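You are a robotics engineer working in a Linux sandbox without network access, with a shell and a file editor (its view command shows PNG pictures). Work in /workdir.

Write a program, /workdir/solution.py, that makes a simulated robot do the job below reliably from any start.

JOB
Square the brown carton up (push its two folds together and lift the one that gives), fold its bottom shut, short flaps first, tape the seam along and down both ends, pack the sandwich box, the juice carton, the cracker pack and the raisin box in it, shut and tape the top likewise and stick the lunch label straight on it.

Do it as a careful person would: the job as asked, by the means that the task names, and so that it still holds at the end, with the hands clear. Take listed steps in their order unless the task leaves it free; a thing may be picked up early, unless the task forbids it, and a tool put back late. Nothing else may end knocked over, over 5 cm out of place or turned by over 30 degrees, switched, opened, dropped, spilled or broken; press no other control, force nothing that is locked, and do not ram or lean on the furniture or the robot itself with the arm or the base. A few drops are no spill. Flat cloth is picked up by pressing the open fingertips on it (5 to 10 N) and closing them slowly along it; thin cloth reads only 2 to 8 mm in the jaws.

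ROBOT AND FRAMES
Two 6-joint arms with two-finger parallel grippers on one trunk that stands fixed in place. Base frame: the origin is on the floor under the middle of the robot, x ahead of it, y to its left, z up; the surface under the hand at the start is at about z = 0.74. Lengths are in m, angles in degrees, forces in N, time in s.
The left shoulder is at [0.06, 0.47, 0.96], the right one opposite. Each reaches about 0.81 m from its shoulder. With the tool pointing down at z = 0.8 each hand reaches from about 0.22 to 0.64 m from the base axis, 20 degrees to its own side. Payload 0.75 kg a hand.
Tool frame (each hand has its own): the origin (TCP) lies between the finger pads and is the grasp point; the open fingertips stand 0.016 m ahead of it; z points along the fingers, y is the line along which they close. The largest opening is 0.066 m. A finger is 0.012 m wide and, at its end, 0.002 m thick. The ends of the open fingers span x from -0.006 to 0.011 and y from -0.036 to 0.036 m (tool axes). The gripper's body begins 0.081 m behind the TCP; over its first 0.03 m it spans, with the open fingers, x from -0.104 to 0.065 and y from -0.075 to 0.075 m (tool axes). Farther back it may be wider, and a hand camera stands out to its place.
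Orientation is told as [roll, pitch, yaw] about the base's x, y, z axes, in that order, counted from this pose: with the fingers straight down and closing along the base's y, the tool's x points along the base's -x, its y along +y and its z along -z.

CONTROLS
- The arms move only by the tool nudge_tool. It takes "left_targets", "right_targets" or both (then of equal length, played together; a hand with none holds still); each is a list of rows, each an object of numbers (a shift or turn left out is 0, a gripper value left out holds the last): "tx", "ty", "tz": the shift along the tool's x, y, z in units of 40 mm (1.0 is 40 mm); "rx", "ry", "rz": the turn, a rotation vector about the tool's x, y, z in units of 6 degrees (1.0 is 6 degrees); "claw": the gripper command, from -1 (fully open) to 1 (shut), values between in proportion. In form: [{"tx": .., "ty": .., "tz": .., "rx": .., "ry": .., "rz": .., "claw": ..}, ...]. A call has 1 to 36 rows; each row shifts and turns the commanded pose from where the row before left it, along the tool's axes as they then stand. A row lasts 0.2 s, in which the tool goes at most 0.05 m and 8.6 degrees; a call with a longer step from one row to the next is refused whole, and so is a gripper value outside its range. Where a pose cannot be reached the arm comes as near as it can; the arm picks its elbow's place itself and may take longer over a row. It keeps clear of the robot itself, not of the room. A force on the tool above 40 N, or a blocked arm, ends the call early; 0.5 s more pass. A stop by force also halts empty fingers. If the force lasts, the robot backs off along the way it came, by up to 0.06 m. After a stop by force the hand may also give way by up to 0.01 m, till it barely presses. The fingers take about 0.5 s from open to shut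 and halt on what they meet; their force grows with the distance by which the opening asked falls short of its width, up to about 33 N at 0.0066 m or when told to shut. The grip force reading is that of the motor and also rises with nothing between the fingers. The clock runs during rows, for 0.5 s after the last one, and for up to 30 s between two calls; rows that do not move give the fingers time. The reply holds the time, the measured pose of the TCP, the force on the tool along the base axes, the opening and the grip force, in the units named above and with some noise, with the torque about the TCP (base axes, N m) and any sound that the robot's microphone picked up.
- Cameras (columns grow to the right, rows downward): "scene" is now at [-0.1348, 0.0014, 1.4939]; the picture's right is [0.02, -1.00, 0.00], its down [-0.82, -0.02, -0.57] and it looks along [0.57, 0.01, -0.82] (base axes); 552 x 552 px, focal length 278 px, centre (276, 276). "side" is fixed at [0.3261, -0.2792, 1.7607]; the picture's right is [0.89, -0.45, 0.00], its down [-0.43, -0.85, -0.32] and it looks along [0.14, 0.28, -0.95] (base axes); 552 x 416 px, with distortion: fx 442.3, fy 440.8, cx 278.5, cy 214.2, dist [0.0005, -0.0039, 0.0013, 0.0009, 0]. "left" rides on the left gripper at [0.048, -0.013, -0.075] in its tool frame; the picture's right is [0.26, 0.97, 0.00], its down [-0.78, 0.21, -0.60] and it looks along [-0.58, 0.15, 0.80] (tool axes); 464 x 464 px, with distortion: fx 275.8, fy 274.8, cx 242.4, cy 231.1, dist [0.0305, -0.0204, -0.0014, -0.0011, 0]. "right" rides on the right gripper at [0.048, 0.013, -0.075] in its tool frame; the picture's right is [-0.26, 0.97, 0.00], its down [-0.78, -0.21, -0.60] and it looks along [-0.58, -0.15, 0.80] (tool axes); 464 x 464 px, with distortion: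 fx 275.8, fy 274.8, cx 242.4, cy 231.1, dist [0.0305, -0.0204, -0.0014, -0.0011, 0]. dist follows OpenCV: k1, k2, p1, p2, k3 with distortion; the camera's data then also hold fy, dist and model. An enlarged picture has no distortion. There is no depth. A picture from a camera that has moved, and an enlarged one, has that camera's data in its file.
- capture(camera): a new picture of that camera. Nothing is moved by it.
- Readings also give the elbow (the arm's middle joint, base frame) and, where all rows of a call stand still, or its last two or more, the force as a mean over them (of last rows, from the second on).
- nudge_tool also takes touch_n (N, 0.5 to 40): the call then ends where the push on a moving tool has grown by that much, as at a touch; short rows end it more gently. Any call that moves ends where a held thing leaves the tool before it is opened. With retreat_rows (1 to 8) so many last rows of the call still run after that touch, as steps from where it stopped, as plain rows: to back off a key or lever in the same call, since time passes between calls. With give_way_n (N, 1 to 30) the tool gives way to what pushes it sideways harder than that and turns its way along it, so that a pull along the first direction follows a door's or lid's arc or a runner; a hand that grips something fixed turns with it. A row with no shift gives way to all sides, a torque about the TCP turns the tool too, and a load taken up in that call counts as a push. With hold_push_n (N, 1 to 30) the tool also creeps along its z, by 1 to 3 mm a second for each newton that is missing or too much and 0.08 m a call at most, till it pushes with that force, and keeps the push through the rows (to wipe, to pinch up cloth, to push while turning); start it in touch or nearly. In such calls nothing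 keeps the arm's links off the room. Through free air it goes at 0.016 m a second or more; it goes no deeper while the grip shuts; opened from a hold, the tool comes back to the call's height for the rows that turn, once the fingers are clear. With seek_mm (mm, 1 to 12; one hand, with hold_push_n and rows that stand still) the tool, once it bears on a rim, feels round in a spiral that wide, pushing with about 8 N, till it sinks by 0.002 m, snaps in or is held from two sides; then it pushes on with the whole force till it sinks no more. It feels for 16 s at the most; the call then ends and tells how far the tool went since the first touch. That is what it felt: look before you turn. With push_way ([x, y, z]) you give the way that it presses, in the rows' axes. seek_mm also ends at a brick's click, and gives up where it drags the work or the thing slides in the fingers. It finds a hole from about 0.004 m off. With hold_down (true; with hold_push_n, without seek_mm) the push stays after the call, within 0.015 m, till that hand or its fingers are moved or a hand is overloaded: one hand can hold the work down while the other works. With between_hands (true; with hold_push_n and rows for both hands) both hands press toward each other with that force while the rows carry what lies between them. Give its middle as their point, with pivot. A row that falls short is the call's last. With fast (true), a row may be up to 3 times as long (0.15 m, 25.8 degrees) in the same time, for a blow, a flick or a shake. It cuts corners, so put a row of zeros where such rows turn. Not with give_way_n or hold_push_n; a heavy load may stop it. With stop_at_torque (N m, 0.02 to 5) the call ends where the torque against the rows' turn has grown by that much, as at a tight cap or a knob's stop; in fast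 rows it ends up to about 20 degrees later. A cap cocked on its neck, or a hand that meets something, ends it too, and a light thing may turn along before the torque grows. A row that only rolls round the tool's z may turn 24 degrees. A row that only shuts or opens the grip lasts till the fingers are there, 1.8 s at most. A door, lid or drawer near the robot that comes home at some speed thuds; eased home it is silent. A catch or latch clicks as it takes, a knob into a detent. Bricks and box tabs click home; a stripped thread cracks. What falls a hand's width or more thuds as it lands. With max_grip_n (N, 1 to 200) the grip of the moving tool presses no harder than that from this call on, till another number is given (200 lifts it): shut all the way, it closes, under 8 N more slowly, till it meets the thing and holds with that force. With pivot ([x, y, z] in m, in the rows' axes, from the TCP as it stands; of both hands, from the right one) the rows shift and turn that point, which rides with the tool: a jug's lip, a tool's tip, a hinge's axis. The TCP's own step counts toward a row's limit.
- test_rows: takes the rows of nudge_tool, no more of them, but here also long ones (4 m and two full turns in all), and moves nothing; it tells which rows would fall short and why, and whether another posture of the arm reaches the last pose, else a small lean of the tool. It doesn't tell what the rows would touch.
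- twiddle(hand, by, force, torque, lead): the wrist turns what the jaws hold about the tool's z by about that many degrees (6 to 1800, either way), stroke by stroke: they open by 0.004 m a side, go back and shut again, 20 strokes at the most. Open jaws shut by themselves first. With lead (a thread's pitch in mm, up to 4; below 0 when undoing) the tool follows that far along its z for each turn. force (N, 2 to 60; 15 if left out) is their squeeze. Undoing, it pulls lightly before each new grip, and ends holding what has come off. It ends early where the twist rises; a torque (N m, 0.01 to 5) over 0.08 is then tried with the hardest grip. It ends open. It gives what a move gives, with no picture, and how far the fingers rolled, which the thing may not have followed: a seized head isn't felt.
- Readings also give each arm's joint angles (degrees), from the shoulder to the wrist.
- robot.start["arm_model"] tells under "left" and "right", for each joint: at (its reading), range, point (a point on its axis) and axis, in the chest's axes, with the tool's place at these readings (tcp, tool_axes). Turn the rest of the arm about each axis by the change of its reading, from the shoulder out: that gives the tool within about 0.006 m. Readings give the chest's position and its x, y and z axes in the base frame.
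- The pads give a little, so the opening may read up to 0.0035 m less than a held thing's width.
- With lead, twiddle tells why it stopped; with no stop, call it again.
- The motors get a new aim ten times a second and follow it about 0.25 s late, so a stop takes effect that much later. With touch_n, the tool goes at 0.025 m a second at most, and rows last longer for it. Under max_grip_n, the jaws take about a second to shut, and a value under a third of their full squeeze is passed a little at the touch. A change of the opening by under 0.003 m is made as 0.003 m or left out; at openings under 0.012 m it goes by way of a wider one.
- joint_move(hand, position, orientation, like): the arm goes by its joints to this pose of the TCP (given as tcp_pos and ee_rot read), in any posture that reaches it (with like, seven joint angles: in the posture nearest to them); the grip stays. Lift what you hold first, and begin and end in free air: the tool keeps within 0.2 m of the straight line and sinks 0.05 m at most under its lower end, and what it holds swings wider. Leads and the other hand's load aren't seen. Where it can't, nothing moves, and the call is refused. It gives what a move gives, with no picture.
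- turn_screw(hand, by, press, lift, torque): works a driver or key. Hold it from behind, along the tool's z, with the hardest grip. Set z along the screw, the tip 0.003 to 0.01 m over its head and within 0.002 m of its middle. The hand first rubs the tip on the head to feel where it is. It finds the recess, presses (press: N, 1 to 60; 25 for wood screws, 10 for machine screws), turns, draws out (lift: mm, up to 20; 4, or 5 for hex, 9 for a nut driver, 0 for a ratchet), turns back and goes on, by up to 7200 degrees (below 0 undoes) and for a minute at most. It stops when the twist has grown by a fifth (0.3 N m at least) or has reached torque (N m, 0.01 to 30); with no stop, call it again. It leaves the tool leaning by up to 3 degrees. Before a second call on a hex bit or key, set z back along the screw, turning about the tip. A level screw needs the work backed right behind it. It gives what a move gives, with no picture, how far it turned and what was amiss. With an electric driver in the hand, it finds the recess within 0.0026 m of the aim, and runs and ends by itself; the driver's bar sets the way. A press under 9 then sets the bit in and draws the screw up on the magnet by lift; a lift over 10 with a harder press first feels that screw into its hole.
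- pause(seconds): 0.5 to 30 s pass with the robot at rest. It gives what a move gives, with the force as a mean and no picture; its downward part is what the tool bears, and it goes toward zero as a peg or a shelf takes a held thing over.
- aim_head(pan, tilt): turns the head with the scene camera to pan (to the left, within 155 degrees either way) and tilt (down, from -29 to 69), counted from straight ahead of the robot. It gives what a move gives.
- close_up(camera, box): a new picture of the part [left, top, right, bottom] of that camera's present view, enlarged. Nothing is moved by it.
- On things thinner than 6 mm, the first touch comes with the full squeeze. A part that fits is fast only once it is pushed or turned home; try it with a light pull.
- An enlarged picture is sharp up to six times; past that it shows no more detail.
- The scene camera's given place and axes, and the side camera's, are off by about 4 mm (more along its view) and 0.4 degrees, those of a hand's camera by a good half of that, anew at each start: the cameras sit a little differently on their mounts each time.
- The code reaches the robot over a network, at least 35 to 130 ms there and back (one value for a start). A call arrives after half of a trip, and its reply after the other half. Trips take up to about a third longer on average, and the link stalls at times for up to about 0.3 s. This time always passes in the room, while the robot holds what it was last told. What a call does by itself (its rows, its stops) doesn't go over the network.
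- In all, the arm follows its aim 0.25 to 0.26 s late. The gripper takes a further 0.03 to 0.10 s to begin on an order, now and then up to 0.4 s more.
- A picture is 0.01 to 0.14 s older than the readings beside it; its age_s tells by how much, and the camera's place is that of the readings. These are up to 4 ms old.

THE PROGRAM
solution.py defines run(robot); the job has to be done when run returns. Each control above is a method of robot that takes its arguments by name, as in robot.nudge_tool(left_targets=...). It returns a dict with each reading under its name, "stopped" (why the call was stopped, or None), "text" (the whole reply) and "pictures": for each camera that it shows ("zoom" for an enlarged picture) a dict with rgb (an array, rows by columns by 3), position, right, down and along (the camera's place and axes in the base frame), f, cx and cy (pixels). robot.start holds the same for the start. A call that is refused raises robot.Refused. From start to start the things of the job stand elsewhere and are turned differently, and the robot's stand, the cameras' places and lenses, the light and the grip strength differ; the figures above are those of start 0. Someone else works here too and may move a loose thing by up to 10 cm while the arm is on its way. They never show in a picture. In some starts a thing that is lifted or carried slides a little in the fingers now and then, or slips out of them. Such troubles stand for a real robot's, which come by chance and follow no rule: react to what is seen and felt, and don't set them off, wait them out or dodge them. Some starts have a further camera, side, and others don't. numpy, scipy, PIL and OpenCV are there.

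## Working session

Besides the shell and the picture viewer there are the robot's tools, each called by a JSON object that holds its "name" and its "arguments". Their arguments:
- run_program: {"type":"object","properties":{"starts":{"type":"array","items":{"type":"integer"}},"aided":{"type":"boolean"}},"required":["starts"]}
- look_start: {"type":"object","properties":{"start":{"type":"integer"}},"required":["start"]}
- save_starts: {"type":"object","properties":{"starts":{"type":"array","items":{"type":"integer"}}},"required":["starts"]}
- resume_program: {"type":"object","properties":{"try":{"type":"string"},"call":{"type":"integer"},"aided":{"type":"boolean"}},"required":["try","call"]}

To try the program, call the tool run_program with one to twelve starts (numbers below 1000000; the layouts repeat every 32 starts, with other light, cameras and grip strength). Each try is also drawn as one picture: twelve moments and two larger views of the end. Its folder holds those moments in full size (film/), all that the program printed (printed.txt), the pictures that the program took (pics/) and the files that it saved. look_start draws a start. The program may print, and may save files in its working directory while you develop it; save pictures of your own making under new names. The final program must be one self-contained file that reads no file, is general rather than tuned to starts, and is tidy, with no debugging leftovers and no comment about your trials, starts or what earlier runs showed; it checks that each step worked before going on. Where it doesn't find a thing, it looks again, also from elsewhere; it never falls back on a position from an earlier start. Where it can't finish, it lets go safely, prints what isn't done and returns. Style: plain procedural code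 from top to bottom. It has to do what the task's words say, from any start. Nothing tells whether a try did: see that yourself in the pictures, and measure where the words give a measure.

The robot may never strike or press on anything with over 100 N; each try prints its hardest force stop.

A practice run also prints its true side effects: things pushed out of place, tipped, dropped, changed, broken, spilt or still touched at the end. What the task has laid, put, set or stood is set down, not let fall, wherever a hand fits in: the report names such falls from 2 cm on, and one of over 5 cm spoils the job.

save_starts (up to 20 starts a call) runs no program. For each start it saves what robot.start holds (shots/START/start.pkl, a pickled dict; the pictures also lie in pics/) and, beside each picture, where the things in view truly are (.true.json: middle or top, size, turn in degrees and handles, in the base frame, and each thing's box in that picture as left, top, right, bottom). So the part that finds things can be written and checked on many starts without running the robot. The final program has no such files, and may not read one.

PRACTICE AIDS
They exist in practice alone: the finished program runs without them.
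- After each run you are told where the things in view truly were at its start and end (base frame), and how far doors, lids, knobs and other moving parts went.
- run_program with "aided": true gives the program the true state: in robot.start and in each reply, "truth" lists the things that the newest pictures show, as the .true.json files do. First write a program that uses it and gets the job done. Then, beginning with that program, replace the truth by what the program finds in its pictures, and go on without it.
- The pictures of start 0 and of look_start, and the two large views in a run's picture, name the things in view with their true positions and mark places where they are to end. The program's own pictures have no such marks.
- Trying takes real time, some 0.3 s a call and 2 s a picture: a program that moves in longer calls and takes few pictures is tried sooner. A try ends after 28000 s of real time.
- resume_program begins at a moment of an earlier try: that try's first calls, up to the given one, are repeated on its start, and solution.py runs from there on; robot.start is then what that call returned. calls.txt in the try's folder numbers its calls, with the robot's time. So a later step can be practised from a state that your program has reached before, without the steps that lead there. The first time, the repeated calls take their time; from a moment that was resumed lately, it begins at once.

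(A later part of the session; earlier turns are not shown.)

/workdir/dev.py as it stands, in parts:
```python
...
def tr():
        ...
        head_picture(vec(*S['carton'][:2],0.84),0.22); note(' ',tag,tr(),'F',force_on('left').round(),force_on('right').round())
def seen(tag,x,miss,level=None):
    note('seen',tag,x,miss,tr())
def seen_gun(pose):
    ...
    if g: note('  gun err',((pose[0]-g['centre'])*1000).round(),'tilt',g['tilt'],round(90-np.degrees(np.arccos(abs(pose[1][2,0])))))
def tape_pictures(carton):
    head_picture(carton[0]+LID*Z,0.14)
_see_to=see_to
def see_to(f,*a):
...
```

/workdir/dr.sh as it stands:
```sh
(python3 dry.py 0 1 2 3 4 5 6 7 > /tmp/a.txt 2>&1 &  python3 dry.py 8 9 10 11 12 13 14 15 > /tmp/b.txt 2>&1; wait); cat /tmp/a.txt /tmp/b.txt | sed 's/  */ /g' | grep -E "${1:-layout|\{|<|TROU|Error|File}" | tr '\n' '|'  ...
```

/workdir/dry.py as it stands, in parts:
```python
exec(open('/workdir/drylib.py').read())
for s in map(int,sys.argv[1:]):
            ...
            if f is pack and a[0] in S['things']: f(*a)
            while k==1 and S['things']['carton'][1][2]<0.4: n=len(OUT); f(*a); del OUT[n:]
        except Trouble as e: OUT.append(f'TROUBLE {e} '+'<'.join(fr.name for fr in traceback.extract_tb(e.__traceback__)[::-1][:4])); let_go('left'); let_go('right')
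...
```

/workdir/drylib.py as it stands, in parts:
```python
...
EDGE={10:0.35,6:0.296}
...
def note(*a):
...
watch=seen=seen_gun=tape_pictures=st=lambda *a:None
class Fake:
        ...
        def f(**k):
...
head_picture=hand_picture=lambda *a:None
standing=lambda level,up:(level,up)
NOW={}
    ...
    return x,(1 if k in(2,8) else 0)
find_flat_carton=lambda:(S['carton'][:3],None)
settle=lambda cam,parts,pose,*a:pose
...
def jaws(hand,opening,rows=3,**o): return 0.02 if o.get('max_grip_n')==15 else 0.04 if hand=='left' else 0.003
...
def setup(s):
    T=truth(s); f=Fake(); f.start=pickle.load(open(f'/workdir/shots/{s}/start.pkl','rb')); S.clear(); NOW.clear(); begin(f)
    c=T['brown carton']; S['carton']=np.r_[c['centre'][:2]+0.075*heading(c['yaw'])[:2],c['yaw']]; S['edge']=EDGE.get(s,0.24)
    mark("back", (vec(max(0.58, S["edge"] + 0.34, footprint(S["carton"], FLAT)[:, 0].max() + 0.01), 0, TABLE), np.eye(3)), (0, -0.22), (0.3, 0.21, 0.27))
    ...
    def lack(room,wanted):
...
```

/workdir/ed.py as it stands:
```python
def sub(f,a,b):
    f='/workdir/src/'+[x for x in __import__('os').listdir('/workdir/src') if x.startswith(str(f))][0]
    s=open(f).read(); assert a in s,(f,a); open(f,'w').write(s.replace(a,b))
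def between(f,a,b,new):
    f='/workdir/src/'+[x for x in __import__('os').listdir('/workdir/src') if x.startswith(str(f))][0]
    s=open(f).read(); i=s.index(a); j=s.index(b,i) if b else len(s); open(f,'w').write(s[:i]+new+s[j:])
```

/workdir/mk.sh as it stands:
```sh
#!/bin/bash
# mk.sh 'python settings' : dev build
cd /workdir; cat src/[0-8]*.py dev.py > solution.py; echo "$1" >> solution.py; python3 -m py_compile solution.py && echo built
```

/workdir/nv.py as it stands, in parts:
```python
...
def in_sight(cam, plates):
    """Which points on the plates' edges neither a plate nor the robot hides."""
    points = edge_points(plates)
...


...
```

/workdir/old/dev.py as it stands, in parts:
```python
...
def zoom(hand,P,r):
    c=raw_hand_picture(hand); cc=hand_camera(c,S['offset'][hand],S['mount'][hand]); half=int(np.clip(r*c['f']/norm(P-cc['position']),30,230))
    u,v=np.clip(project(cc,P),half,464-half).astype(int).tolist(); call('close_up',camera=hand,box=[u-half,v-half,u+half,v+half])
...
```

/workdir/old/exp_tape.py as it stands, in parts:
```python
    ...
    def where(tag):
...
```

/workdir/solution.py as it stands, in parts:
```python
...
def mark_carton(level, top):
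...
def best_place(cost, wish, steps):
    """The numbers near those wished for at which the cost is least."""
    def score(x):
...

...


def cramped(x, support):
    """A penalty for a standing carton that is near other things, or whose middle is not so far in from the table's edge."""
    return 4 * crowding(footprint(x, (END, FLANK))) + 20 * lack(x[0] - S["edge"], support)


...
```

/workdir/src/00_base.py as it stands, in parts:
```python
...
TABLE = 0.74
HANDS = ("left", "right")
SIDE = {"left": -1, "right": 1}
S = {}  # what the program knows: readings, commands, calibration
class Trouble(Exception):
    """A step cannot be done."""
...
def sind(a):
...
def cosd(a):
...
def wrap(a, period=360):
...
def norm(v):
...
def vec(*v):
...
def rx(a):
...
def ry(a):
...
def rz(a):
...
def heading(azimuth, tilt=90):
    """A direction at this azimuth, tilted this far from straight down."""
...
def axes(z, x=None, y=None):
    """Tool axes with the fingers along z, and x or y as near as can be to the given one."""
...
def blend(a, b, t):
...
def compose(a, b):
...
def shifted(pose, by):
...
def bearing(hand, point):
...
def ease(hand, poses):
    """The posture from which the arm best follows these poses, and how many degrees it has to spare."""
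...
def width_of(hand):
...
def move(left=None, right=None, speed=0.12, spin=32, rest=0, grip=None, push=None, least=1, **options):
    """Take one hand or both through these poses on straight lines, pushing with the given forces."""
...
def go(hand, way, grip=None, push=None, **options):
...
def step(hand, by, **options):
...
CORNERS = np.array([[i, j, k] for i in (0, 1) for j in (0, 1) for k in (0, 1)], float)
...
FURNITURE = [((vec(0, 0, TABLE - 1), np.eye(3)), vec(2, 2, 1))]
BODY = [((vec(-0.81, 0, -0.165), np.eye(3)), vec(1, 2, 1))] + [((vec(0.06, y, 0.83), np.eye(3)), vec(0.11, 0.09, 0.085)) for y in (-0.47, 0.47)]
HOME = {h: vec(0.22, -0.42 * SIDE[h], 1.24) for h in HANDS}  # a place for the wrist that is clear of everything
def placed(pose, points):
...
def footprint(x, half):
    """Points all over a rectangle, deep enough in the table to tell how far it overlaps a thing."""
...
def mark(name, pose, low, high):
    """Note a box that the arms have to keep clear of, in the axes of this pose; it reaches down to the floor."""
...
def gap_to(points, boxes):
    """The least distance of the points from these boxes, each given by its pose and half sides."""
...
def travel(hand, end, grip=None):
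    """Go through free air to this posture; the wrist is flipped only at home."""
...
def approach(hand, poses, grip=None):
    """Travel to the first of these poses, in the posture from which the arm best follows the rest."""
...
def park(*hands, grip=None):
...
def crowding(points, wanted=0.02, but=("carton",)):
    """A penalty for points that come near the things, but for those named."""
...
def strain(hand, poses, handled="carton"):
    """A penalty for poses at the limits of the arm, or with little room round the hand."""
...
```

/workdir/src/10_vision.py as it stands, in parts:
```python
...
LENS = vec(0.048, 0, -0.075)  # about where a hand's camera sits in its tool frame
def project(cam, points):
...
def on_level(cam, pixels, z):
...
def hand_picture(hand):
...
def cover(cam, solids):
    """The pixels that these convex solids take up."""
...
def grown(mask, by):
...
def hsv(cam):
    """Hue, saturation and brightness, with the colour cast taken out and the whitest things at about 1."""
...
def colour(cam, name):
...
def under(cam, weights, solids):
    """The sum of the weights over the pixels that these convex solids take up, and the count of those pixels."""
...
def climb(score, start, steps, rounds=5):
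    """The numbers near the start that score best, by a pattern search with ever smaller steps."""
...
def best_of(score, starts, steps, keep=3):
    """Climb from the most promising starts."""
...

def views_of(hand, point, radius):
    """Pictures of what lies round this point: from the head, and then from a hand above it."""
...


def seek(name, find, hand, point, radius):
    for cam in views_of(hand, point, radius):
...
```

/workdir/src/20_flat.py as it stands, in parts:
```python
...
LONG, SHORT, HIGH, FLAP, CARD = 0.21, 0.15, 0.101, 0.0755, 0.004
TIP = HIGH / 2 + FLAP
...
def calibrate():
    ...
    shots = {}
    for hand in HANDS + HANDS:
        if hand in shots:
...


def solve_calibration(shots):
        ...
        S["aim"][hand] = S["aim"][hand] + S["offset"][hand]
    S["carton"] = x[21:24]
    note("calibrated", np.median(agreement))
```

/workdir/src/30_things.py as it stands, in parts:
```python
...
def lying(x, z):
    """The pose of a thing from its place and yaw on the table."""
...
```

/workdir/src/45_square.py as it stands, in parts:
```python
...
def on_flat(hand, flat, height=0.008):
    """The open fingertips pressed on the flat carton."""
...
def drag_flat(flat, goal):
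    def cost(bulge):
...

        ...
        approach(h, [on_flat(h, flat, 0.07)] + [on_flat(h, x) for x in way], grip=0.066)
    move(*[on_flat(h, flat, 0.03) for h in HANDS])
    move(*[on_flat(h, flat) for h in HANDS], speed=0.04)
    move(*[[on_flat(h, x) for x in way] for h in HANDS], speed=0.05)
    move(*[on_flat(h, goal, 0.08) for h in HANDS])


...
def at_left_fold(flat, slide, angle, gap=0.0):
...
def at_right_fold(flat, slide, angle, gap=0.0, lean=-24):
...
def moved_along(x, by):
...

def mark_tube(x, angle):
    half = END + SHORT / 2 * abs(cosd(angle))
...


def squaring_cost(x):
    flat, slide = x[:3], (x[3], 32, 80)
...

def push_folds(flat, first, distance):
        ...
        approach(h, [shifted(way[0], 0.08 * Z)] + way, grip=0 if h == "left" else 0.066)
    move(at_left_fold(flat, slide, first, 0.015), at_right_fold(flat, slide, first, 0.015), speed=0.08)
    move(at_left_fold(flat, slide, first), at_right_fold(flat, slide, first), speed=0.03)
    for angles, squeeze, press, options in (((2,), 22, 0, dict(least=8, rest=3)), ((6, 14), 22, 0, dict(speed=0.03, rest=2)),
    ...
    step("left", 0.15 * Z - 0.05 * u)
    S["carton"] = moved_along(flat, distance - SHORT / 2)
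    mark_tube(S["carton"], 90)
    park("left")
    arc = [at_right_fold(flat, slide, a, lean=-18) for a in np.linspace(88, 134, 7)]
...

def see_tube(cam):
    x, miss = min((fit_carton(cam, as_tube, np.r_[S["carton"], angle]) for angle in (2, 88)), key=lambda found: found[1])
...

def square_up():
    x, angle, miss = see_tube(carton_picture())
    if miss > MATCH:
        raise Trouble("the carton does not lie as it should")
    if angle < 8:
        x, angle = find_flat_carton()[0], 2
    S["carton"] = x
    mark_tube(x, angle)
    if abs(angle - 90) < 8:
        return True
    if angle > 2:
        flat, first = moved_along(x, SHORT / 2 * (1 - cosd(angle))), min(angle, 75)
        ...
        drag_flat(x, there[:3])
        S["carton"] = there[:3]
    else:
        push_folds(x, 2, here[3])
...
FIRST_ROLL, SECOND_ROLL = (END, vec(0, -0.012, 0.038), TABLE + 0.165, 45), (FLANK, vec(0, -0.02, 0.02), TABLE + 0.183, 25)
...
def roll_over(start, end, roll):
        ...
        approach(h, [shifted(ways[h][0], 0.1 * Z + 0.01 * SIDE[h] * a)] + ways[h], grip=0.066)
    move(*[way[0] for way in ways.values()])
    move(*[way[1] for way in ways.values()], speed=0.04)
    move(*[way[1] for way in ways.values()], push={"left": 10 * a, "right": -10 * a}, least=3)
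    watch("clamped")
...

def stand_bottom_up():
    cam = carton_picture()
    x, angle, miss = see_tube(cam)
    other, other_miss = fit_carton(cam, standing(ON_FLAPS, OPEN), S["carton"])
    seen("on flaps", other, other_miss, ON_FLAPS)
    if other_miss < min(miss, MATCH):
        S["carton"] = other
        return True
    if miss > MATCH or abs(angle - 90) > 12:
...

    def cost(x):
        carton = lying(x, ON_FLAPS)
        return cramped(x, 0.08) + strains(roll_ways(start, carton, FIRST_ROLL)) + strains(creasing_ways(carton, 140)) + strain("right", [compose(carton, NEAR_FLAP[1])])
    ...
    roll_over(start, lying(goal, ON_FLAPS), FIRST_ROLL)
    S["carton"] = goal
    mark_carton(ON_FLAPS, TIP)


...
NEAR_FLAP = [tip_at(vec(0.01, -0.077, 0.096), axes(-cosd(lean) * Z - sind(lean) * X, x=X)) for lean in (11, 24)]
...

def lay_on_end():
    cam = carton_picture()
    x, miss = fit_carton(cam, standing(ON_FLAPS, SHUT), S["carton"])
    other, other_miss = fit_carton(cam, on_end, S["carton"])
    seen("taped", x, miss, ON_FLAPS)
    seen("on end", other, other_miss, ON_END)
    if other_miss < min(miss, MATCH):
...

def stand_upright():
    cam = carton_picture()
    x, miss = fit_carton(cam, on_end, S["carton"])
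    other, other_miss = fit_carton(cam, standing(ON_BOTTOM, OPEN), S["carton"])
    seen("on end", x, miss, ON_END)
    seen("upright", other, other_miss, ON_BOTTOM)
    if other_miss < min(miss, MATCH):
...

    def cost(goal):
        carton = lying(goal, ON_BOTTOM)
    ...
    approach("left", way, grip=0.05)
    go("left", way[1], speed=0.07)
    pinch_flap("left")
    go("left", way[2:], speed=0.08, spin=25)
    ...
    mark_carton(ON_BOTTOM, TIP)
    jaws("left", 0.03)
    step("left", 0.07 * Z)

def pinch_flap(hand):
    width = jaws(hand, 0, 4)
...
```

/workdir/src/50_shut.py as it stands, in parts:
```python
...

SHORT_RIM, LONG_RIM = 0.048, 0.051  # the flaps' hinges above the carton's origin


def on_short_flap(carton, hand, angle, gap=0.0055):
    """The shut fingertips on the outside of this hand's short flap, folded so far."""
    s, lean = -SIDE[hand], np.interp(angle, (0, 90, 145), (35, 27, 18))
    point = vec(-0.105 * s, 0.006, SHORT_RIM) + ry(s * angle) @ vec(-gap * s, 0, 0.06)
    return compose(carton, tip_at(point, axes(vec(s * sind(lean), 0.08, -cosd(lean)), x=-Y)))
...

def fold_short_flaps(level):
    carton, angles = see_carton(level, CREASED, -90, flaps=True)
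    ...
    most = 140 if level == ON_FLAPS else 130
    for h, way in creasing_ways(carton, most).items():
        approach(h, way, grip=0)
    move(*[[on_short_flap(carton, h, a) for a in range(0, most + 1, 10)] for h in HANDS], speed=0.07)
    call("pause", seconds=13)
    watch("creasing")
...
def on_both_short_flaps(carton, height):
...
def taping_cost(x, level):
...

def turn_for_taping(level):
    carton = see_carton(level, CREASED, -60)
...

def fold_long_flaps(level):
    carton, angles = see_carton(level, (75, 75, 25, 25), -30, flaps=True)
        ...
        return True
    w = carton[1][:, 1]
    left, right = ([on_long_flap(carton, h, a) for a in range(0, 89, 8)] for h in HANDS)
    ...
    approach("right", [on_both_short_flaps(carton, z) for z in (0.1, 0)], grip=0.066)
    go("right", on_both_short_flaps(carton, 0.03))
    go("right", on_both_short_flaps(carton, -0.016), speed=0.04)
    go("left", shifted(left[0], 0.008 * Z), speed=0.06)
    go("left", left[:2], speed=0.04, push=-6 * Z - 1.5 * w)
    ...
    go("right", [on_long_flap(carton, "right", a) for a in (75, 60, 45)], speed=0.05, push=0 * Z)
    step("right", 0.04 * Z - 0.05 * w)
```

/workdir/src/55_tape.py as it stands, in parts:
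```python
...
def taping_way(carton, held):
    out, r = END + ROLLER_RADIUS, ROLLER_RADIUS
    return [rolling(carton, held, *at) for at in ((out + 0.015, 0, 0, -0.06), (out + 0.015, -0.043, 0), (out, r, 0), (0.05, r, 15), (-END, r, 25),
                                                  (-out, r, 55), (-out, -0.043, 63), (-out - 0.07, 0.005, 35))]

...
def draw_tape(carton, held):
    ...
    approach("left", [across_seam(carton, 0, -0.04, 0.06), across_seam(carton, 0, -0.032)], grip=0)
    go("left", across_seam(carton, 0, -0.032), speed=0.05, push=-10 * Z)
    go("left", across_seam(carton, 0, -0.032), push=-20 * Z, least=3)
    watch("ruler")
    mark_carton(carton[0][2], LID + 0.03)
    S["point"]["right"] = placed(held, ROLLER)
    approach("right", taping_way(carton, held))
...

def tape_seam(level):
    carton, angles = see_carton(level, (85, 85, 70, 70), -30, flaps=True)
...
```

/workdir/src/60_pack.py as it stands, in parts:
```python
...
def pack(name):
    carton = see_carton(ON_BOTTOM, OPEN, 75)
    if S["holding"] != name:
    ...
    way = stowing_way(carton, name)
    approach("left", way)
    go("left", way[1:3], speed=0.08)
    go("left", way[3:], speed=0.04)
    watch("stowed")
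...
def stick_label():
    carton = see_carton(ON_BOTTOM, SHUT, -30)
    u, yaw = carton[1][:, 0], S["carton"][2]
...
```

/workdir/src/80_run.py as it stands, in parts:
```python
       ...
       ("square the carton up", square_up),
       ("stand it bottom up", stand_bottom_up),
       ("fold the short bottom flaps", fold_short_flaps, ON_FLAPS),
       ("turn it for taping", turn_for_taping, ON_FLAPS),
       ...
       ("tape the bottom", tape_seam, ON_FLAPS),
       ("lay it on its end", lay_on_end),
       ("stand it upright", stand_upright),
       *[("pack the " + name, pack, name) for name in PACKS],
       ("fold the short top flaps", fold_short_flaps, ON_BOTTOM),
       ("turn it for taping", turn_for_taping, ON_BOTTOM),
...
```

View /workdir/runs/059_start4/film.png

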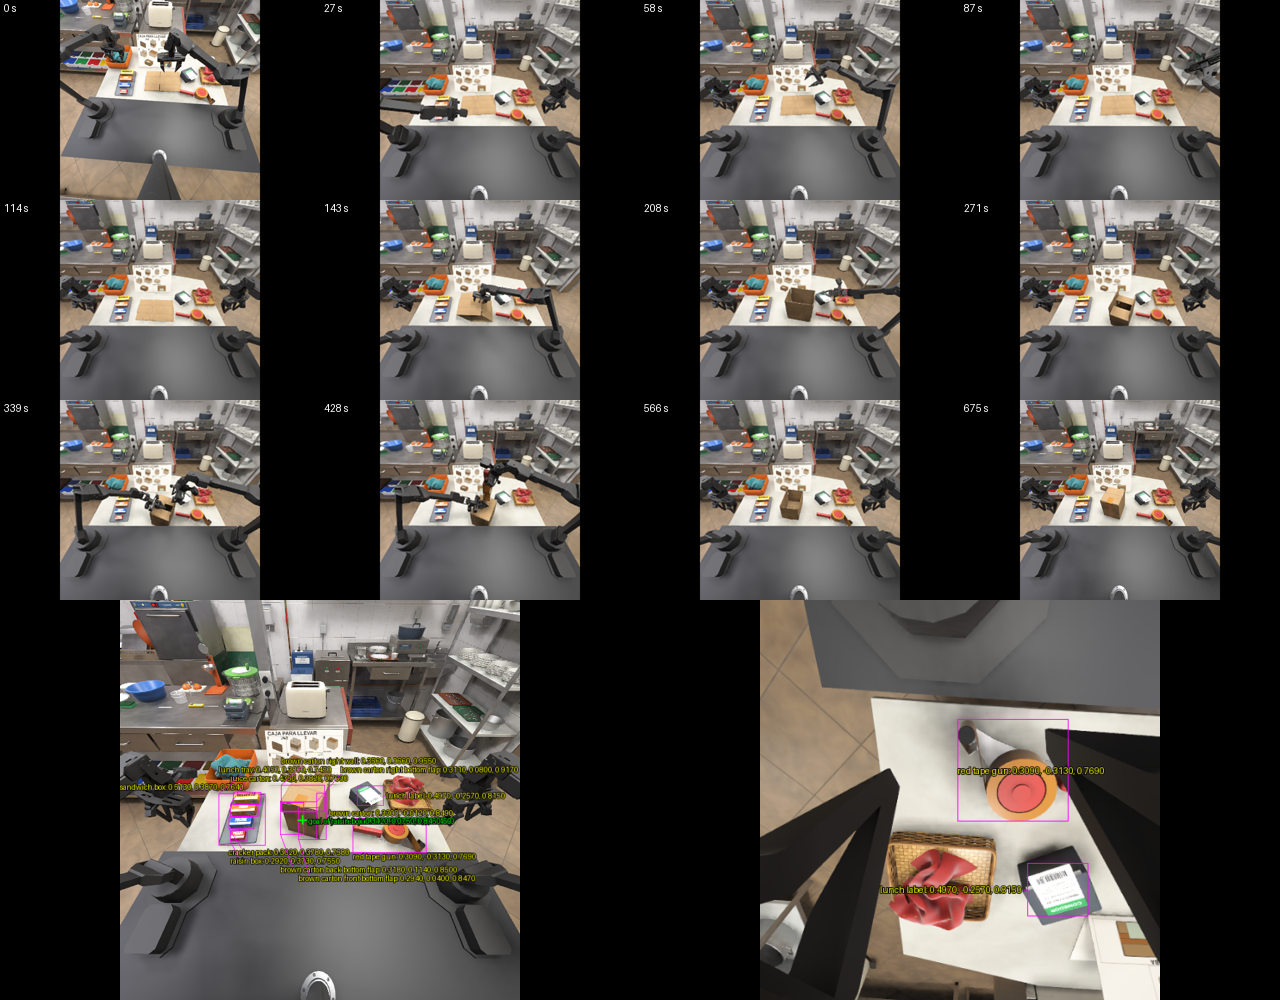

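```bash
cd /workdir && cat > src/40_carton.py <<'E'


# -------------------------------------------------------- seeing the carton
# Its axes: the origin in the middle of the walls, x along the seam, z toward the end that is being worked on.
# Its numbers: place and yaw, the skew of its short walls, the angles of the two short and the two long flaps at that end.

ON_FLAPS, ON_BOTTOM, ON_SIDE, ON_END = TABLE + vec(0.126, 0.052, 0.079, 0.109)  # heights of the origin
END, FLANK, LID = 0.109, 0.079, 0.053  # from the origin to a short wall, a long wall and the shut flaps
SHORT_RIM, LONG_RIM = 0.0465, 0.0505  # from the origin to the flaps' hinges
OPEN, SHUT = (0, 0, 0, 0), (90, 90, 90, 90)
HIDDEN = 0.232  # up to here the robot itself hides the table from its head
TOWARD_ROBOT = (np.zeros(3), ry(-90))
EDGES = np.array([(0, 4), (1, 5), (2, 6), (3, 7), (0, 1), (2, 3), (4, 5), (6, 7)])  # the long edges of a plate


def carton_plates(skew, upper, lower):
    """The walls and the flaps in the carton's axes; long flaps that are folded press the short ones down."""
    upper = np.r_[np.maximum(upper[:2], np.interp(max(upper[2:]), (15, 30, 90), (-90, 80, 90))), upper[2:]]
    slant, plates = vec(sind(skew), cosd(skew), 0), []
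    for k, s in enumerate((-1, 1, -1, 1)):
        along, length, rim, middle = (slant, SHORT, SHORT_RIM, s * LONG / 2 * X) if k < 2 else (-X, LONG, LONG_RIM, s * SHORT / 2 * slant)
        out = s * vec(along[1], -along[0], 0)
        hinge = middle + CARD / 2 * out
        plates.append((hinge, length * along, CARD * out, 2 * rim * Z))
        for up, angle in ((Z, upper[k]), (-Z, lower[k])):
            way, face = cosd(angle) * up - sind(angle) * out, sind(angle) * up + cosd(angle) * out
            plates.append((hinge + rim * up + FLAP / 2 * way, (length - 0.006) * along, CARD * face, FLAP * way))
    plates = np.array(plates)
    return plates[:, :1] + (CORNERS - 0.5) @ plates[:, 1:]


def carton_shape(stance, x):
    height, R, lower = {"on its side": (TABLE + SHORT / 2 * cosd(x[3]) + CARD, rx(90), OPEN), "bottom up": (ON_FLAPS, np.eye(3), OPEN),
                        "on its end": (ON_END, ry(-90) @ rz(x[3]), SHUT), "upright": (ON_BOTTOM, np.eye(3), SHUT)}[stance]
    return placed((vec(x[0], x[1], height), rz(x[2]) @ R), carton_plates(x[3], x[4:], lower))


def edge_points(plates):
    a, b = plates[:, EDGES[:, 0], None], plates[:, EDGES[:, 1], None]
    return a + (b - a) * np.linspace(0.05, 0.95, 10)[:, None]


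def in_sight(cam, plates):
    """Which points on the plates' edges neither a plate nor the robot hides."""
    points, middles = edge_points(plates), plates.mean(1)[:, None]
    to_cube = np.linalg.inv(plates[:, [4, 2, 1]] - plates[:, :1])
    start = (points.reshape(-1, 3) - middles) @ to_cube
    way = (cam["position"] - middles) @ to_cube - start + 1e-9
    half = np.sign(way) * (0.498, 0.45, 0.498)
    hidden = np.maximum(((-half - start) / way).max(2), 0) < ((half - start) / way).min(2)
    return ~hidden.any(0).reshape(points.shape[:3]) & (on_level(cam, project(cam, points), TABLE)[..., 0] > HIDDEN)


def carton_clues(cam):
    """Per pixel: whether it shows card, and the doubled direction of the edges near it, spread ever less widely."""
    if "clues" not in cam:
        card = colour(cam, "card")
        in_view = on_level(cam, np.dstack(np.indices(card.shape)[::-1]), TABLE)[..., 0] > HIDDEN
        light = np.sqrt(cv2.GaussianBlur(cam["rgb"].astype(np.float32).mean(2), (0, 0), 0.8) + 10)
        gx, gy = (cv2.Sobel(light, -1, *order) * 100 for order in ((1, 0), (0, 1)))
        lines = (cv2.Canny(gx.astype(np.int16), gy.astype(np.int16), 80, 130, L2gradient=True) > 0) * np.exp(2j * np.arctan2(gy, gx))
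        fields = [2.5 * s * cv2.GaussianBlur(np.dstack([lines.real, lines.imag]).astype(np.float32), (0, 0), s) for s in (5, 2.5, 1)]
        cam["clues"] = card - (1 - card) * (hsv(cam)[2] > 0.3) * in_view, fields
    return cam["clues"]


def likeness(cam, plates, sharpness=2, shown=None):
    """How well the plates cover the card in the picture and lie on its edges, in pixels."""
    card, fields = carton_clues(cam)
    pixels = project(cam, edge_points(plates)).astype(np.float32) - 0.5
    along = (pixels[:, :, 1:2] - pixels[:, :, :1]) @ (1, 1j) + 1e-9
    found = cv2.remap(fields[sharpness], pixels.reshape(-1, 10, 2), None, cv2.INTER_LINEAR).reshape(pixels.shape) @ (1, -1j)
    match = np.clip(-(found * (along / np.abs(along)) ** 2).real, 0, 1)
    return under(cam, card, plates)[0] + 2 * (np.abs(along) * (match - 0.4))[in_sight(cam, plates) if shown is None else shown].sum()


def mismatch(cam, plates):
    """The share of the picture along the plates' outline that is wrongly card or wrongly none."""
    card, body = carton_clues(cam)[0], grown(grown(cover(cam, plates), 4), -4)
    rim = np.r_[-card[grown(body, -2) & ~grown(body, -14)], card[grown(body, 14) & ~grown(body, 2)]]
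    return (rim > 0).sum() / max((rim != 0).sum(), 1) if body.any() and (card[body] > 0).mean() > 0.4 else 1.0


def fit_carton(cam, stance, start, free=True):
    """The numbers near the start that suit the picture best; unless `free`, only place and yaw change."""
    steps = np.r_[0.008, 0.008, 4, (6, 0, 0, 0, 0) if stance == "on its side" else (2, 6, 6, 6, 6)] * np.maximum(np.arange(8) < 3, free)
    x = climb(lambda x: under(cam, carton_clues(cam)[0], carton_shape(stance, x))[0], start, 1.5 * steps * (steps != 6) * (steps != 2), 2)[0]
    for sharpness in range(3):
        def score(x, shown=None):
            return likeness(cam, carton_shape(stance, x), sharpness, shown) - np.abs(x - start)[3:].sum()

        for flaps in ((4, 5), (6, 7), 4, 5, 6, 7) if steps[4] and sharpness < 2 else ():
            x = max([x] + [np.where(np.isin(range(8), flaps), angle, x) for angle in range(0, 91, 9)], key=score)
        shown = in_sight(cam, carton_shape(stance, x))
        x = climb(lambda x: score(x, shown), x, steps / 2 ** sharpness, 2)[0]
    return x


def note_carton(stance, place, skew=0, flaps=OPEN):
    S["stance"], S["carton"], S["skew"], S["flaps"] = stance, np.array(place[:3], float), skew, np.array(flaps, float)
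    corners = carton_shape(stance, np.r_[0, 0, 0, skew, flaps]).reshape(-1, 3)
    mark("carton", lying(place, 0), corners.min(0), corners.max(0))


def carton_picture():
    return head_picture(vec(*S["carton"][:2], TABLE + 0.08), 0.29)


def see_carton(*stances):
    """Find in which of these stances the carton is, and where."""
    park(*HANDS)
    for far in (0, 0.07, 0.14):
        cam, fits = carton_picture(), []
        for stance in stances:
            forms = [(skew, *OPEN) for skew in (88, 45, 0, -30)] if stance == "on its side" else [(0, *S["flaps"] * (stance == S["stance"]))]
            starts = [np.r_[S["carton"] + (a, b, yaw), form] for form in forms for a in {-far, 0, far} for b in {-far, 0, far}
                      for yaw in (range(-75, 91, 15) if far else [0])]
            starts.sort(key=lambda x: under(cam, carton_clues(cam)[0], carton_shape(stance, x))[0])
            for x in (fit_carton(cam, stance, start) for start in starts[-4:]):
                fits.append((likeness(cam, carton_shape(stance, x)), stance, x))
        _, stance, x = max(fits, key=lambda fit: fit[0])
        seen(cam, fits)
        if mismatch(cam, carton_shape(stance, x)) < (0.12 if far else 0.07):
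            note_carton(stance, x, x[3], x[4:])
            return stance
    raise Trouble("the carton is not to be seen " + " or ".join(stances))


def see_standing(stance, facing):
    """The pose of the standing carton, its x about the given way."""
    see_carton(stance)
    if abs(wrap(S["carton"][2] - facing)) > 90:
        note_carton(stance, S["carton"] + (0, 0, 180), S["skew"], S["flaps"][[1, 0, 3, 2]])
    S["carton"][2] = facing + wrap(S["carton"][2] - facing)
    return lying(S["carton"], ON_BOTTOM if stance == "upright" else ON_FLAPS)


def confirm_carton():
    """With the hands all but on the carton, see that it is still where it was."""
    cam, before = carton_picture(), np.r_[S["carton"], S["skew"], S["flaps"]]
    now = fit_carton(cam, S["stance"], before, free=False)
    gain = likeness(cam, carton_shape(S["stance"], now)) - likeness(cam, carton_shape(S["stance"], before))
    note("confirm", ((now - before)[:3] * (1000, 1000, 1)).round(), round(gain))
    if norm((now - before)[:3] * (1, 1, 0.002)) > 0.009 and gain > 1000:
        S["carton"] = now[:3]
        raise Trouble("the carton has been moved")


# ------------------------------------------------- choosing where to work

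def best_place(cost, wish, steps):
    """The numbers near those wished for at which the cost is least."""
    def score(x):
        return -cost(x) - 0.02 * np.sum(((x - wish) / np.maximum(steps, 1e-9)) ** 2)

    x, value = climb(score, wish, steps, 3)
    if value < -2:
        others = [wish + 3 * (vec(*k) - 1) * steps for k in np.ndindex(*[3] * len(wish))]
        x, value = max((x, value), best_of(score, others, steps, 2), key=lambda found: found[1])
    note("place", x, round(cost(x), 2))
    return x


def cramped(x, support):
    """A penalty for a standing carton that is near other things, or whose middle is not so far in from the table's edge."""
    ground = footprint(x, (END, FLANK))
    return 4 * crowding(ground) + 4 * lack(gap_to(ground, BODY), 0.01) + 20 * lack(x[0] - S["edge"], support)


def strains(ways):
    return sum(strain(hand, way) for hand, way in ways.items())
E
python3 - <<'E'
from ed import *
sub(40,'''    x = climb(lambda x: under(cam, carton_clues(cam)[0], carton_shape(stance, x))[0], start, 1.5 * steps * (steps != 6) * (steps != 2), 2)[0]
''','''    x = climb(lambda x: under(cam, carton_clues(cam)[0], carton_shape(stance, x))[0], start, np.r_[0.012, 0.012, 6, [0] * 5], 2)[0]
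''')
sub("00",'''BODY = [((vec(-0.81, 0, -0.165), np.eye(3)), vec(1, 2, 1))] + [((vec(0.06, y, 0.83), np.eye(3)), vec(0.11, 0.09, 0.085)) for y in (-0.47, 0.47)]''',
'''BODY = [((vec(*middle), np.eye(3)), vec(*half)) for middle, half in (  # the robot's deck, its mast and the feet of its arms
    ((-0.81, 0, -0.165), (1, 2, 1)), ((-0.2, 0, 1.2), (0.08, 0.06, 0.4)),
    ((0.06, -0.47, 0.83), (0.11, 0.09, 0.085)), ((0.06, 0.47, 0.83), (0.11, 0.09, 0.085)))]''')
sub(20,'''    S["carton"] = x[21:24]
''','''    note_carton("on its side", x[21:24], 88)
''')
sub(20,'''    for hand in HANDS + HANDS:''','''    for hand in HANDS + HANDS:''')
# squaring
between(45,'def mark_tube','def squaring_cost','')
sub(45,'''    move(*[on_flat(h, flat, 0.03) for h in HANDS])
''','''    move(*[on_flat(h, flat, 0.025) for h in HANDS])
    confirm_carton()
''')
sub(45,'''    move(at_left_fold(flat, slide, first, 0.015), at_right_fold(flat, slide, first, 0.015), speed=0.08)
''','''    before = at_left_fold(flat, slide, first, 0.015), at_right_fold(flat, slide, first, 0.015)
    move(*[shifted(pose, 0.018 * Z) for pose in before], speed=0.08)
    confirm_carton()
    move(*before, speed=0.05)
''')
sub(45,'''    S["carton"] = moved_along(flat, distance - SHORT / 2)
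    mark_tube(S["carton"], 90)
''','''    note_carton("on its side", moved_along(flat, distance - SHORT / 2))
''')
between(45,'def see_tube','    if angle > 2:','''def square_up():
    see_carton("on its side")
    if abs(S["skew"]) < 7:
        return True
    if S["skew"] > 82:
        note_carton("on its side", find_flat_carton()[0], 88)
    x, angle = S["carton"], 90 - S["skew"]
''')
sub(45,'''        S["carton"] = there[:3]
''','''        note_carton("on its side", there, 88)
''')
sub(45,'''    move(*[way[0] for way in ways.values()])
''','''    move(*[way[0] for way in ways.values()])
    confirm_carton()
''')
between(45,'def stand_bottom_up','    def cost(x):\n        carton = lying(x, ON_FLAPS)','''def stand_bottom_up():
    if see_carton("on its side", "bottom up") == "bottom up":
        return True
    if abs(S["skew"]) > 12:
        return square_up() and False
    start = lying(moved_along(S["carton"], FIRST_ROLL[1][2] * sind(S["skew"])), ON_SIDE)

''')
sub(45,'''    S["carton"] = goal
    mark_carton(ON_FLAPS, TIP)
''','''    note_carton("bottom up", goal)
''')
between(45,'def lay_on_end','    def cost(x):\n        ways','''def lay_on_end():
    if see_carton("bottom up", "on its end") == "on its end":
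        return True
    start = lying((*S["carton"][:2], wrap(S["carton"][2] + 20, 180) - 110), ON_FLAPS)

''')
sub(45,'''    S["carton"] = goal
    mark("carton", lying(goal, ON_END), (-TIP, -FLANK, -END), (LID, FLANK, END))
''','''    note_carton("on its end", goal)
''')
between(45,'def stand_upright','    def cost(goal):','''def stand_upright():
    if see_carton("on its end", "upright") == "upright":
        return True
    x = S["carton"]

''')
between(45,'    go("left", way[1], speed=0.07)\n    pinch_flap','    jaws("left", 0.03)','''    pinch_flap("left", way[1])
    go("left", way[2:], speed=0.08, spin=25)
    watch("righted")
    note_carton("upright", goal)
''')
between(45,'def pinch_flap',None,'''def pinch_flap(hand, grasp):
    go(hand, compose(grasp, (-0.04 * Z, np.eye(3))))
    confirm_carton()
    go(hand, grasp, speed=0.07)
    jaws(hand, 0, 4)
    note("flap", width_of(hand))
''')
# shutting
sub(50,'''SHORT_RIM, LONG_RIM = 0.048, 0.051  # the flaps' hinges above the carton's origin


''','\n')
sub(50,'vec(-0.105 * s, 0.006, SHORT_RIM)','vec(-0.105 * s, 0.006, SHORT_RIM + 0.0015)')
between(50,'def fold_short_flaps','    for h, way in creasing','''def fold_short_flaps(stance):
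    carton = see_standing(stance, -90)
    if min(S["flaps"][:2]) > 62:
        return True
    most = 130 if stance == "upright" else 140
''')
sub(50,'''        approach(h, way, grip=0)
    move(*[[on_short''','''        approach(h, way, grip=0)
    confirm_carton()
    move(*[[on_short''')
sub(50,'''for h in HANDS])


def on_long_flap''','''for h in HANDS])
    S["flaps"][:2] = 78


def on_long_flap''')
between(50,'def turn_for_taping','def fold_long_flaps','''def turn_for_taping(stance):
    carton = see_standing(stance, -60)
    level = carton[0][2]
    goal = best_place(lambda x: taping_cost(x, level), vec(max(0.355, S["edge"] + 0.06), -0.05, -28), (0.02, 0.02, 6))
    note("here", taping_cost(S["carton"], level))
    if norm((S["carton"] - goal) * (1, 1, 0.0025)) < 0.012 or taping_cost(S["carton"], level) < taping_cost(goal, level) + 1.5:
        return True
    ways = [[compose(blend(carton, lying(goal, level), t), grasp) for t in np.linspace(0, 1, 9)] for grasp in NEAR_FLAP]
    way = min(ways, key=lambda way: strain("right", way))
    approach("right", [shifted(way[0], 0.07 * Z)] + way, grip=0.04)
    pinch_flap("right", way[0])
    go("right", way, spin=25)
    note_carton(stance, goal, S["skew"], S["flaps"])
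    jaws("right", 0.03)
    step("right", 0.06 * Z)


''')
between(50,'def fold_long_flaps','    w = carton','''def fold_long_flaps(stance):
    carton = see_standing(stance, -30)
    if min(S["flaps"][2:]) > 40:
        return True
''')
sub(50,'''    go("right", on_both_short_flaps(carton, 0.03))
''','''    go("right", on_both_short_flaps(carton, 0.03))
    confirm_carton()
''')
sub(50,'''    step("right", 0.04 * Z - 0.05 * w)''','''    step("right", 0.04 * Z - 0.05 * w)
    S["flaps"][:] = 88, 88, 52, 52''')
# taping
sub(55,'''(-END, r, 25),
                                                  (-out, r, 55), (-out, -0.043, 63), (-out - 0.07, 0.005, 35))]''','''(-END, r, 25),
                                                  (-out - 0.008, r, 58), (-out - 0.008, -0.004, 63), (-out, -0.043, 63), (-out - 0.07, 0.005, 35))]''')
sub(55,'''grip=0)
    go("left", across_seam(carton, 0, -0.032), speed=0.05''','''grip=0)
    confirm_carton()
    go("left", across_seam(carton, 0, -0.032), speed=0.05''')
sub(55,'''    mark_carton(carton[0][2], LID + 0.03)
''','''    note_carton(S["stance"], S["carton"], S["skew"], (90, 90, 70, 70))
''')
between(55,'def tape_seam',None,'''def tape_shown(cam, carton, spots):
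    """For each of these places on the carton's middle line, how much its colour differs from the card on both sides."""
    picture = np.log(cv2.GaussianBlur(cam["rgb"].astype(np.float32), (0, 0), 1.5) + 5)
    at = project(cam, placed(carton, np.array(spots)[:, None] + np.outer((-0.012, 0.012, -0.042, 0.042), Y))) - 0.5
    colours = cv2.remap(picture, at.astype(np.float32), None, cv2.INTER_LINEAR)
    return (colours[:, :2] - colours[:, 2:]).mean(1)


def is_taped(carton):
    """See the tape along the seam and down the near end from the head, and down the far end from the right hand."""
    cam, end = head_picture(carton[0] + LID * Z, 0.15), placed(carton, vec(END, 0, 0.03))
    seam = tape_shown(cam, carton, [(along, 0, LID) for along in np.linspace(-0.095, 0.095, 20)])
    near = tape_shown(cam, carton, [(-END, 0, height) for height in (0.04, 0.03, 0.02, 0.01)])
    views = [looking_at("right", end, heading(S["carton"][2] + azimuth, tilt), 0.24) for azimuth in (120, 140, 160) for tilt in (35, 50)]
    approach("right", [min(views, key=lambda pose: strain("right", [pose], None))])
    far = tape_shown(hand_picture("right"), carton, [(END, 0, height) for height in (0.04, 0.03, 0.02, 0.01)])
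    note("tape", *[(v[:, 0] - v[:, 1]).round(2) for v in (seam, near, far)])
    return True


def tape_seam(stance):
    carton = see_standing(stance, -30)
    if min(S["flaps"][2:]) > 80 and is_taped(carton):
        return True
    if min(S["flaps"][2:]) < 40:
        return fold_long_flaps(stance) and False
    take_gun()
    draw_tape(carton, gun_in_hand())
    lay_gun()
    S["flaps"][:] = SHUT
''')
between(10,'def views_of','def seek','''def looking_at(hand, point, way, distance):
    """The tool pose from which the hand's camera looks this way at the point."""
    R = axes(way, x=-Z) @ axes(vec(-0.58, -0.15 * SIDE[hand], 0.8), x=X).T
    return point - distance * way - R @ LENS, R


def views_of(hand, point, radius):
    """Pictures of what lies round this point: from the head, and then from a hand above it."""
    yield head_picture(point, radius)
    park(*HANDS)
    yield head_picture(point, radius)
    for azimuth, tilt in ((0, 15), (-40, 35), (40, 35)):
        q = ease(hand, [looking_at(hand, point, heading(bearing(hand, point) + azimuth, tilt), 0.42)])[0]
        if q is not None:
            travel(hand, q)
            yield hand_picture(hand)


''')
sub(60,'see_carton(ON_BOTTOM, OPEN, 75)','see_standing("upright", 75)')
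sub(60,'see_carton(ON_BOTTOM, SHUT, -30)','see_standing("upright", -30)')
sub(60,'''    approach("left", way)
    go("left", way[1:3]''','''    approach("left", way)
    confirm_carton()
    go("left", way[1:3]''')
s=open('src/80_run.py').read().replace('ON_FLAPS','"bottom up"').replace('ON_BOTTOM','"upright"'); open('src/80_run.py','w').write(s)
s=open('dev.py').read()
s=s.replace('''def seen(tag,x,miss,level=None):
    note('seen',tag,x,miss,tr())''','''def seen(cam,fits):
    fits=sorted(fits,key=lambda f:-f[0]); l,stance,x=fits[0]; rival=[round(l-f[0]) for f in fits if f[1]!=stance][:1]
    note('seen',stance,x[:2],x[2:].round().astype(int),round(mismatch(cam,carton_shape(stance,x)),2),*rival,tr())''')
s=s.replace('''def tape_pictures(carton):
    head_picture(carton[0]+LID*Z,0.14)
''','')
open('dev.py','w').write(s)
s=open('drylib.py').read()
i=s.index('standing=lambda'); j=s.index('find_flat_carton=')
s=s[:i]+'''NOW={}
def see_carton(*stances):
    park(*HANDS); k=NOW['k']; note_carton(stances[0],S['carton'],88 if k==1 else 0,(88,88,52,52) if k in(6,16) else SHUT if k in(7,17) else OPEN); return stances[0]
confirm_carton=lambda:None
tape_shown=lambda *a:np.ones((4,3))
'''+s[j:]
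s=s.replace("S['edge']=EDGE.get(s,0.24)","S['edge']=EDGE.get(s,0.24); note_carton('on its side',S['carton'],88)")
open('drylib.py','w').write(s)
s=open('dry.py').read().replace("while k==1 and S['things']['carton'][1][2]<0.4:","if k in(6,16): is_taped(lying(S['carton'],ON_FLAPS if k==6 else ON_BOTTOM))\n            while k==1 and S['skew']>80:"); open('dry.py','w').write(s)
E
grep -n "mark_carton\|mark_tube\|CREASED\|ROOF\|MATCH\|on_end\|as_tube" src/*.py; time bash dr.sh '^(4|14|6|16) |layout|TROU|Error|File'
```

```text
src/45_square.py:197:def lay_on_end():
src/80_run.py:57:       ("lay it on its end", lay_on_end),
--- layout 0 [0.434 -0.154 -106.]|4 [0.355 -0.075 -28.] 0.41|14 [0.355 -0.05 -28.] 3.38 { 2}
 layout 1 [0.419 0.016 -73.]|4 [0.35 -0.05 -25.] 4.18 {r stretch -0}|14 [0.355 -0.025 -25.] 3.91 { 2}
 layout 2 [0.301 -0.058 -100.]|4 [0.34 -0.085 -29.5] 2.15|14 [0.34 -0.07 -31.] 3.73 { 1}
 layout 3 [0.398 0.064 -83.]|4 [0.33 -0.03 -25.] 15.93 {r body 4, r stretch -13}|14 [0.335 -0. -22.] 8.3 { 1, back 7}
 layout 4 [0.457 0.013 -88.]|4 [0.355 -0.05 -26.5] 3.22 {r stretch 0}|14 [0.35 -0.045 -28.] 3.61 { 2}
 layout 5 [0.299 -0.122 -115.]|4 [0.34 -0.085 -29.5] 2.15|14 [0.34 -0.07 -31.] 3.73 { 1}
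 layout 6 [0.442 -0.128 -111.]|4 [0.351 -0.08 -28.] 0.5|14 [0.391 -0.045 -28.] 0.95
 layout 7 [0.423 -0.091 -67.]|4 [0.355 -0.075 -28.] 0.41|14 [0.375 -0.05 -28.] 2.84 { 4}
 layout 8 [0.438 -0.045 -108.]|4 [0.355 -0.075 -28.] 0.41|14 [0.375 -0.05 -28.] 2.63 { 4}
 layout 9 [0.412 -0.095 -103.]|4 [0.345 -0.085 -29.5] 1.44|14 [0.345 -0.075 -31.] 3.51 { 2}
 layout 10 [0.52 -0.127 -73.]|4 [0.405 -0.045 -31.] 22.29 {l stretch -10, r stretch -24}|14 [0.405 -0.045 -28.] 3.28 {l stretch 1}
 layout 11 [0.293 -0.047 -114.]|4 [0.34 -0.085 -29.5] 2.15|6 <right gap -0.005 ends -0.010 0.077> <right gap -0.010 ends 0.077 -0.010>|14 [0.34 -0.07 -31.] 3.73 { 1}|16 <right gap -0.005 ends -0.010 0.082> <right gap -0.011 ends 0.061 -0.010>
 layout 12 [0.433 0.017 -92.]|4 [0.34 -0.03 -25.] 10.88 {r body 7, r stretch -11, back 6}|14 [0.34 -0.04 -28.] 8.07 { 1}
 layout 13 [0.448 0.014 -79.]|4 [0.355 -0.075 -28.] 0.41|14 [0.37 -0.055 -29.5] 2.74 { 3}
 layout 14 [0.358 -0.109 -112.]|4 [0.34 -0.085 -29.5] 2.15|14 [0.34 -0.07 -31.] 3.73 { 1}
 layout 15 [0.492 -0.013 -95.]|4 [0.355 -0.075 -28.] 0.41|14 [0.395 -0.045 -28.] 0.73|
real	2m32.114s
user	5m0.007s
sys	0m0.483s
```

```bash
cd /workdir && python3 - <<'E'
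from ed import *
sub(45,'(-0.04 * Z, np.eye(3))))\n    confirm','(-0.045 * Z, np.eye(3))))\n    confirm')
sub(45,'        return square_up() and False\n','        square_up()\n        return False\n')
sub(55,'        return fold_long_flaps(stance) and False\n','        fold_long_flaps(stance)\n        return False\n')
E
./mk.sh ""
```

```text
built
```

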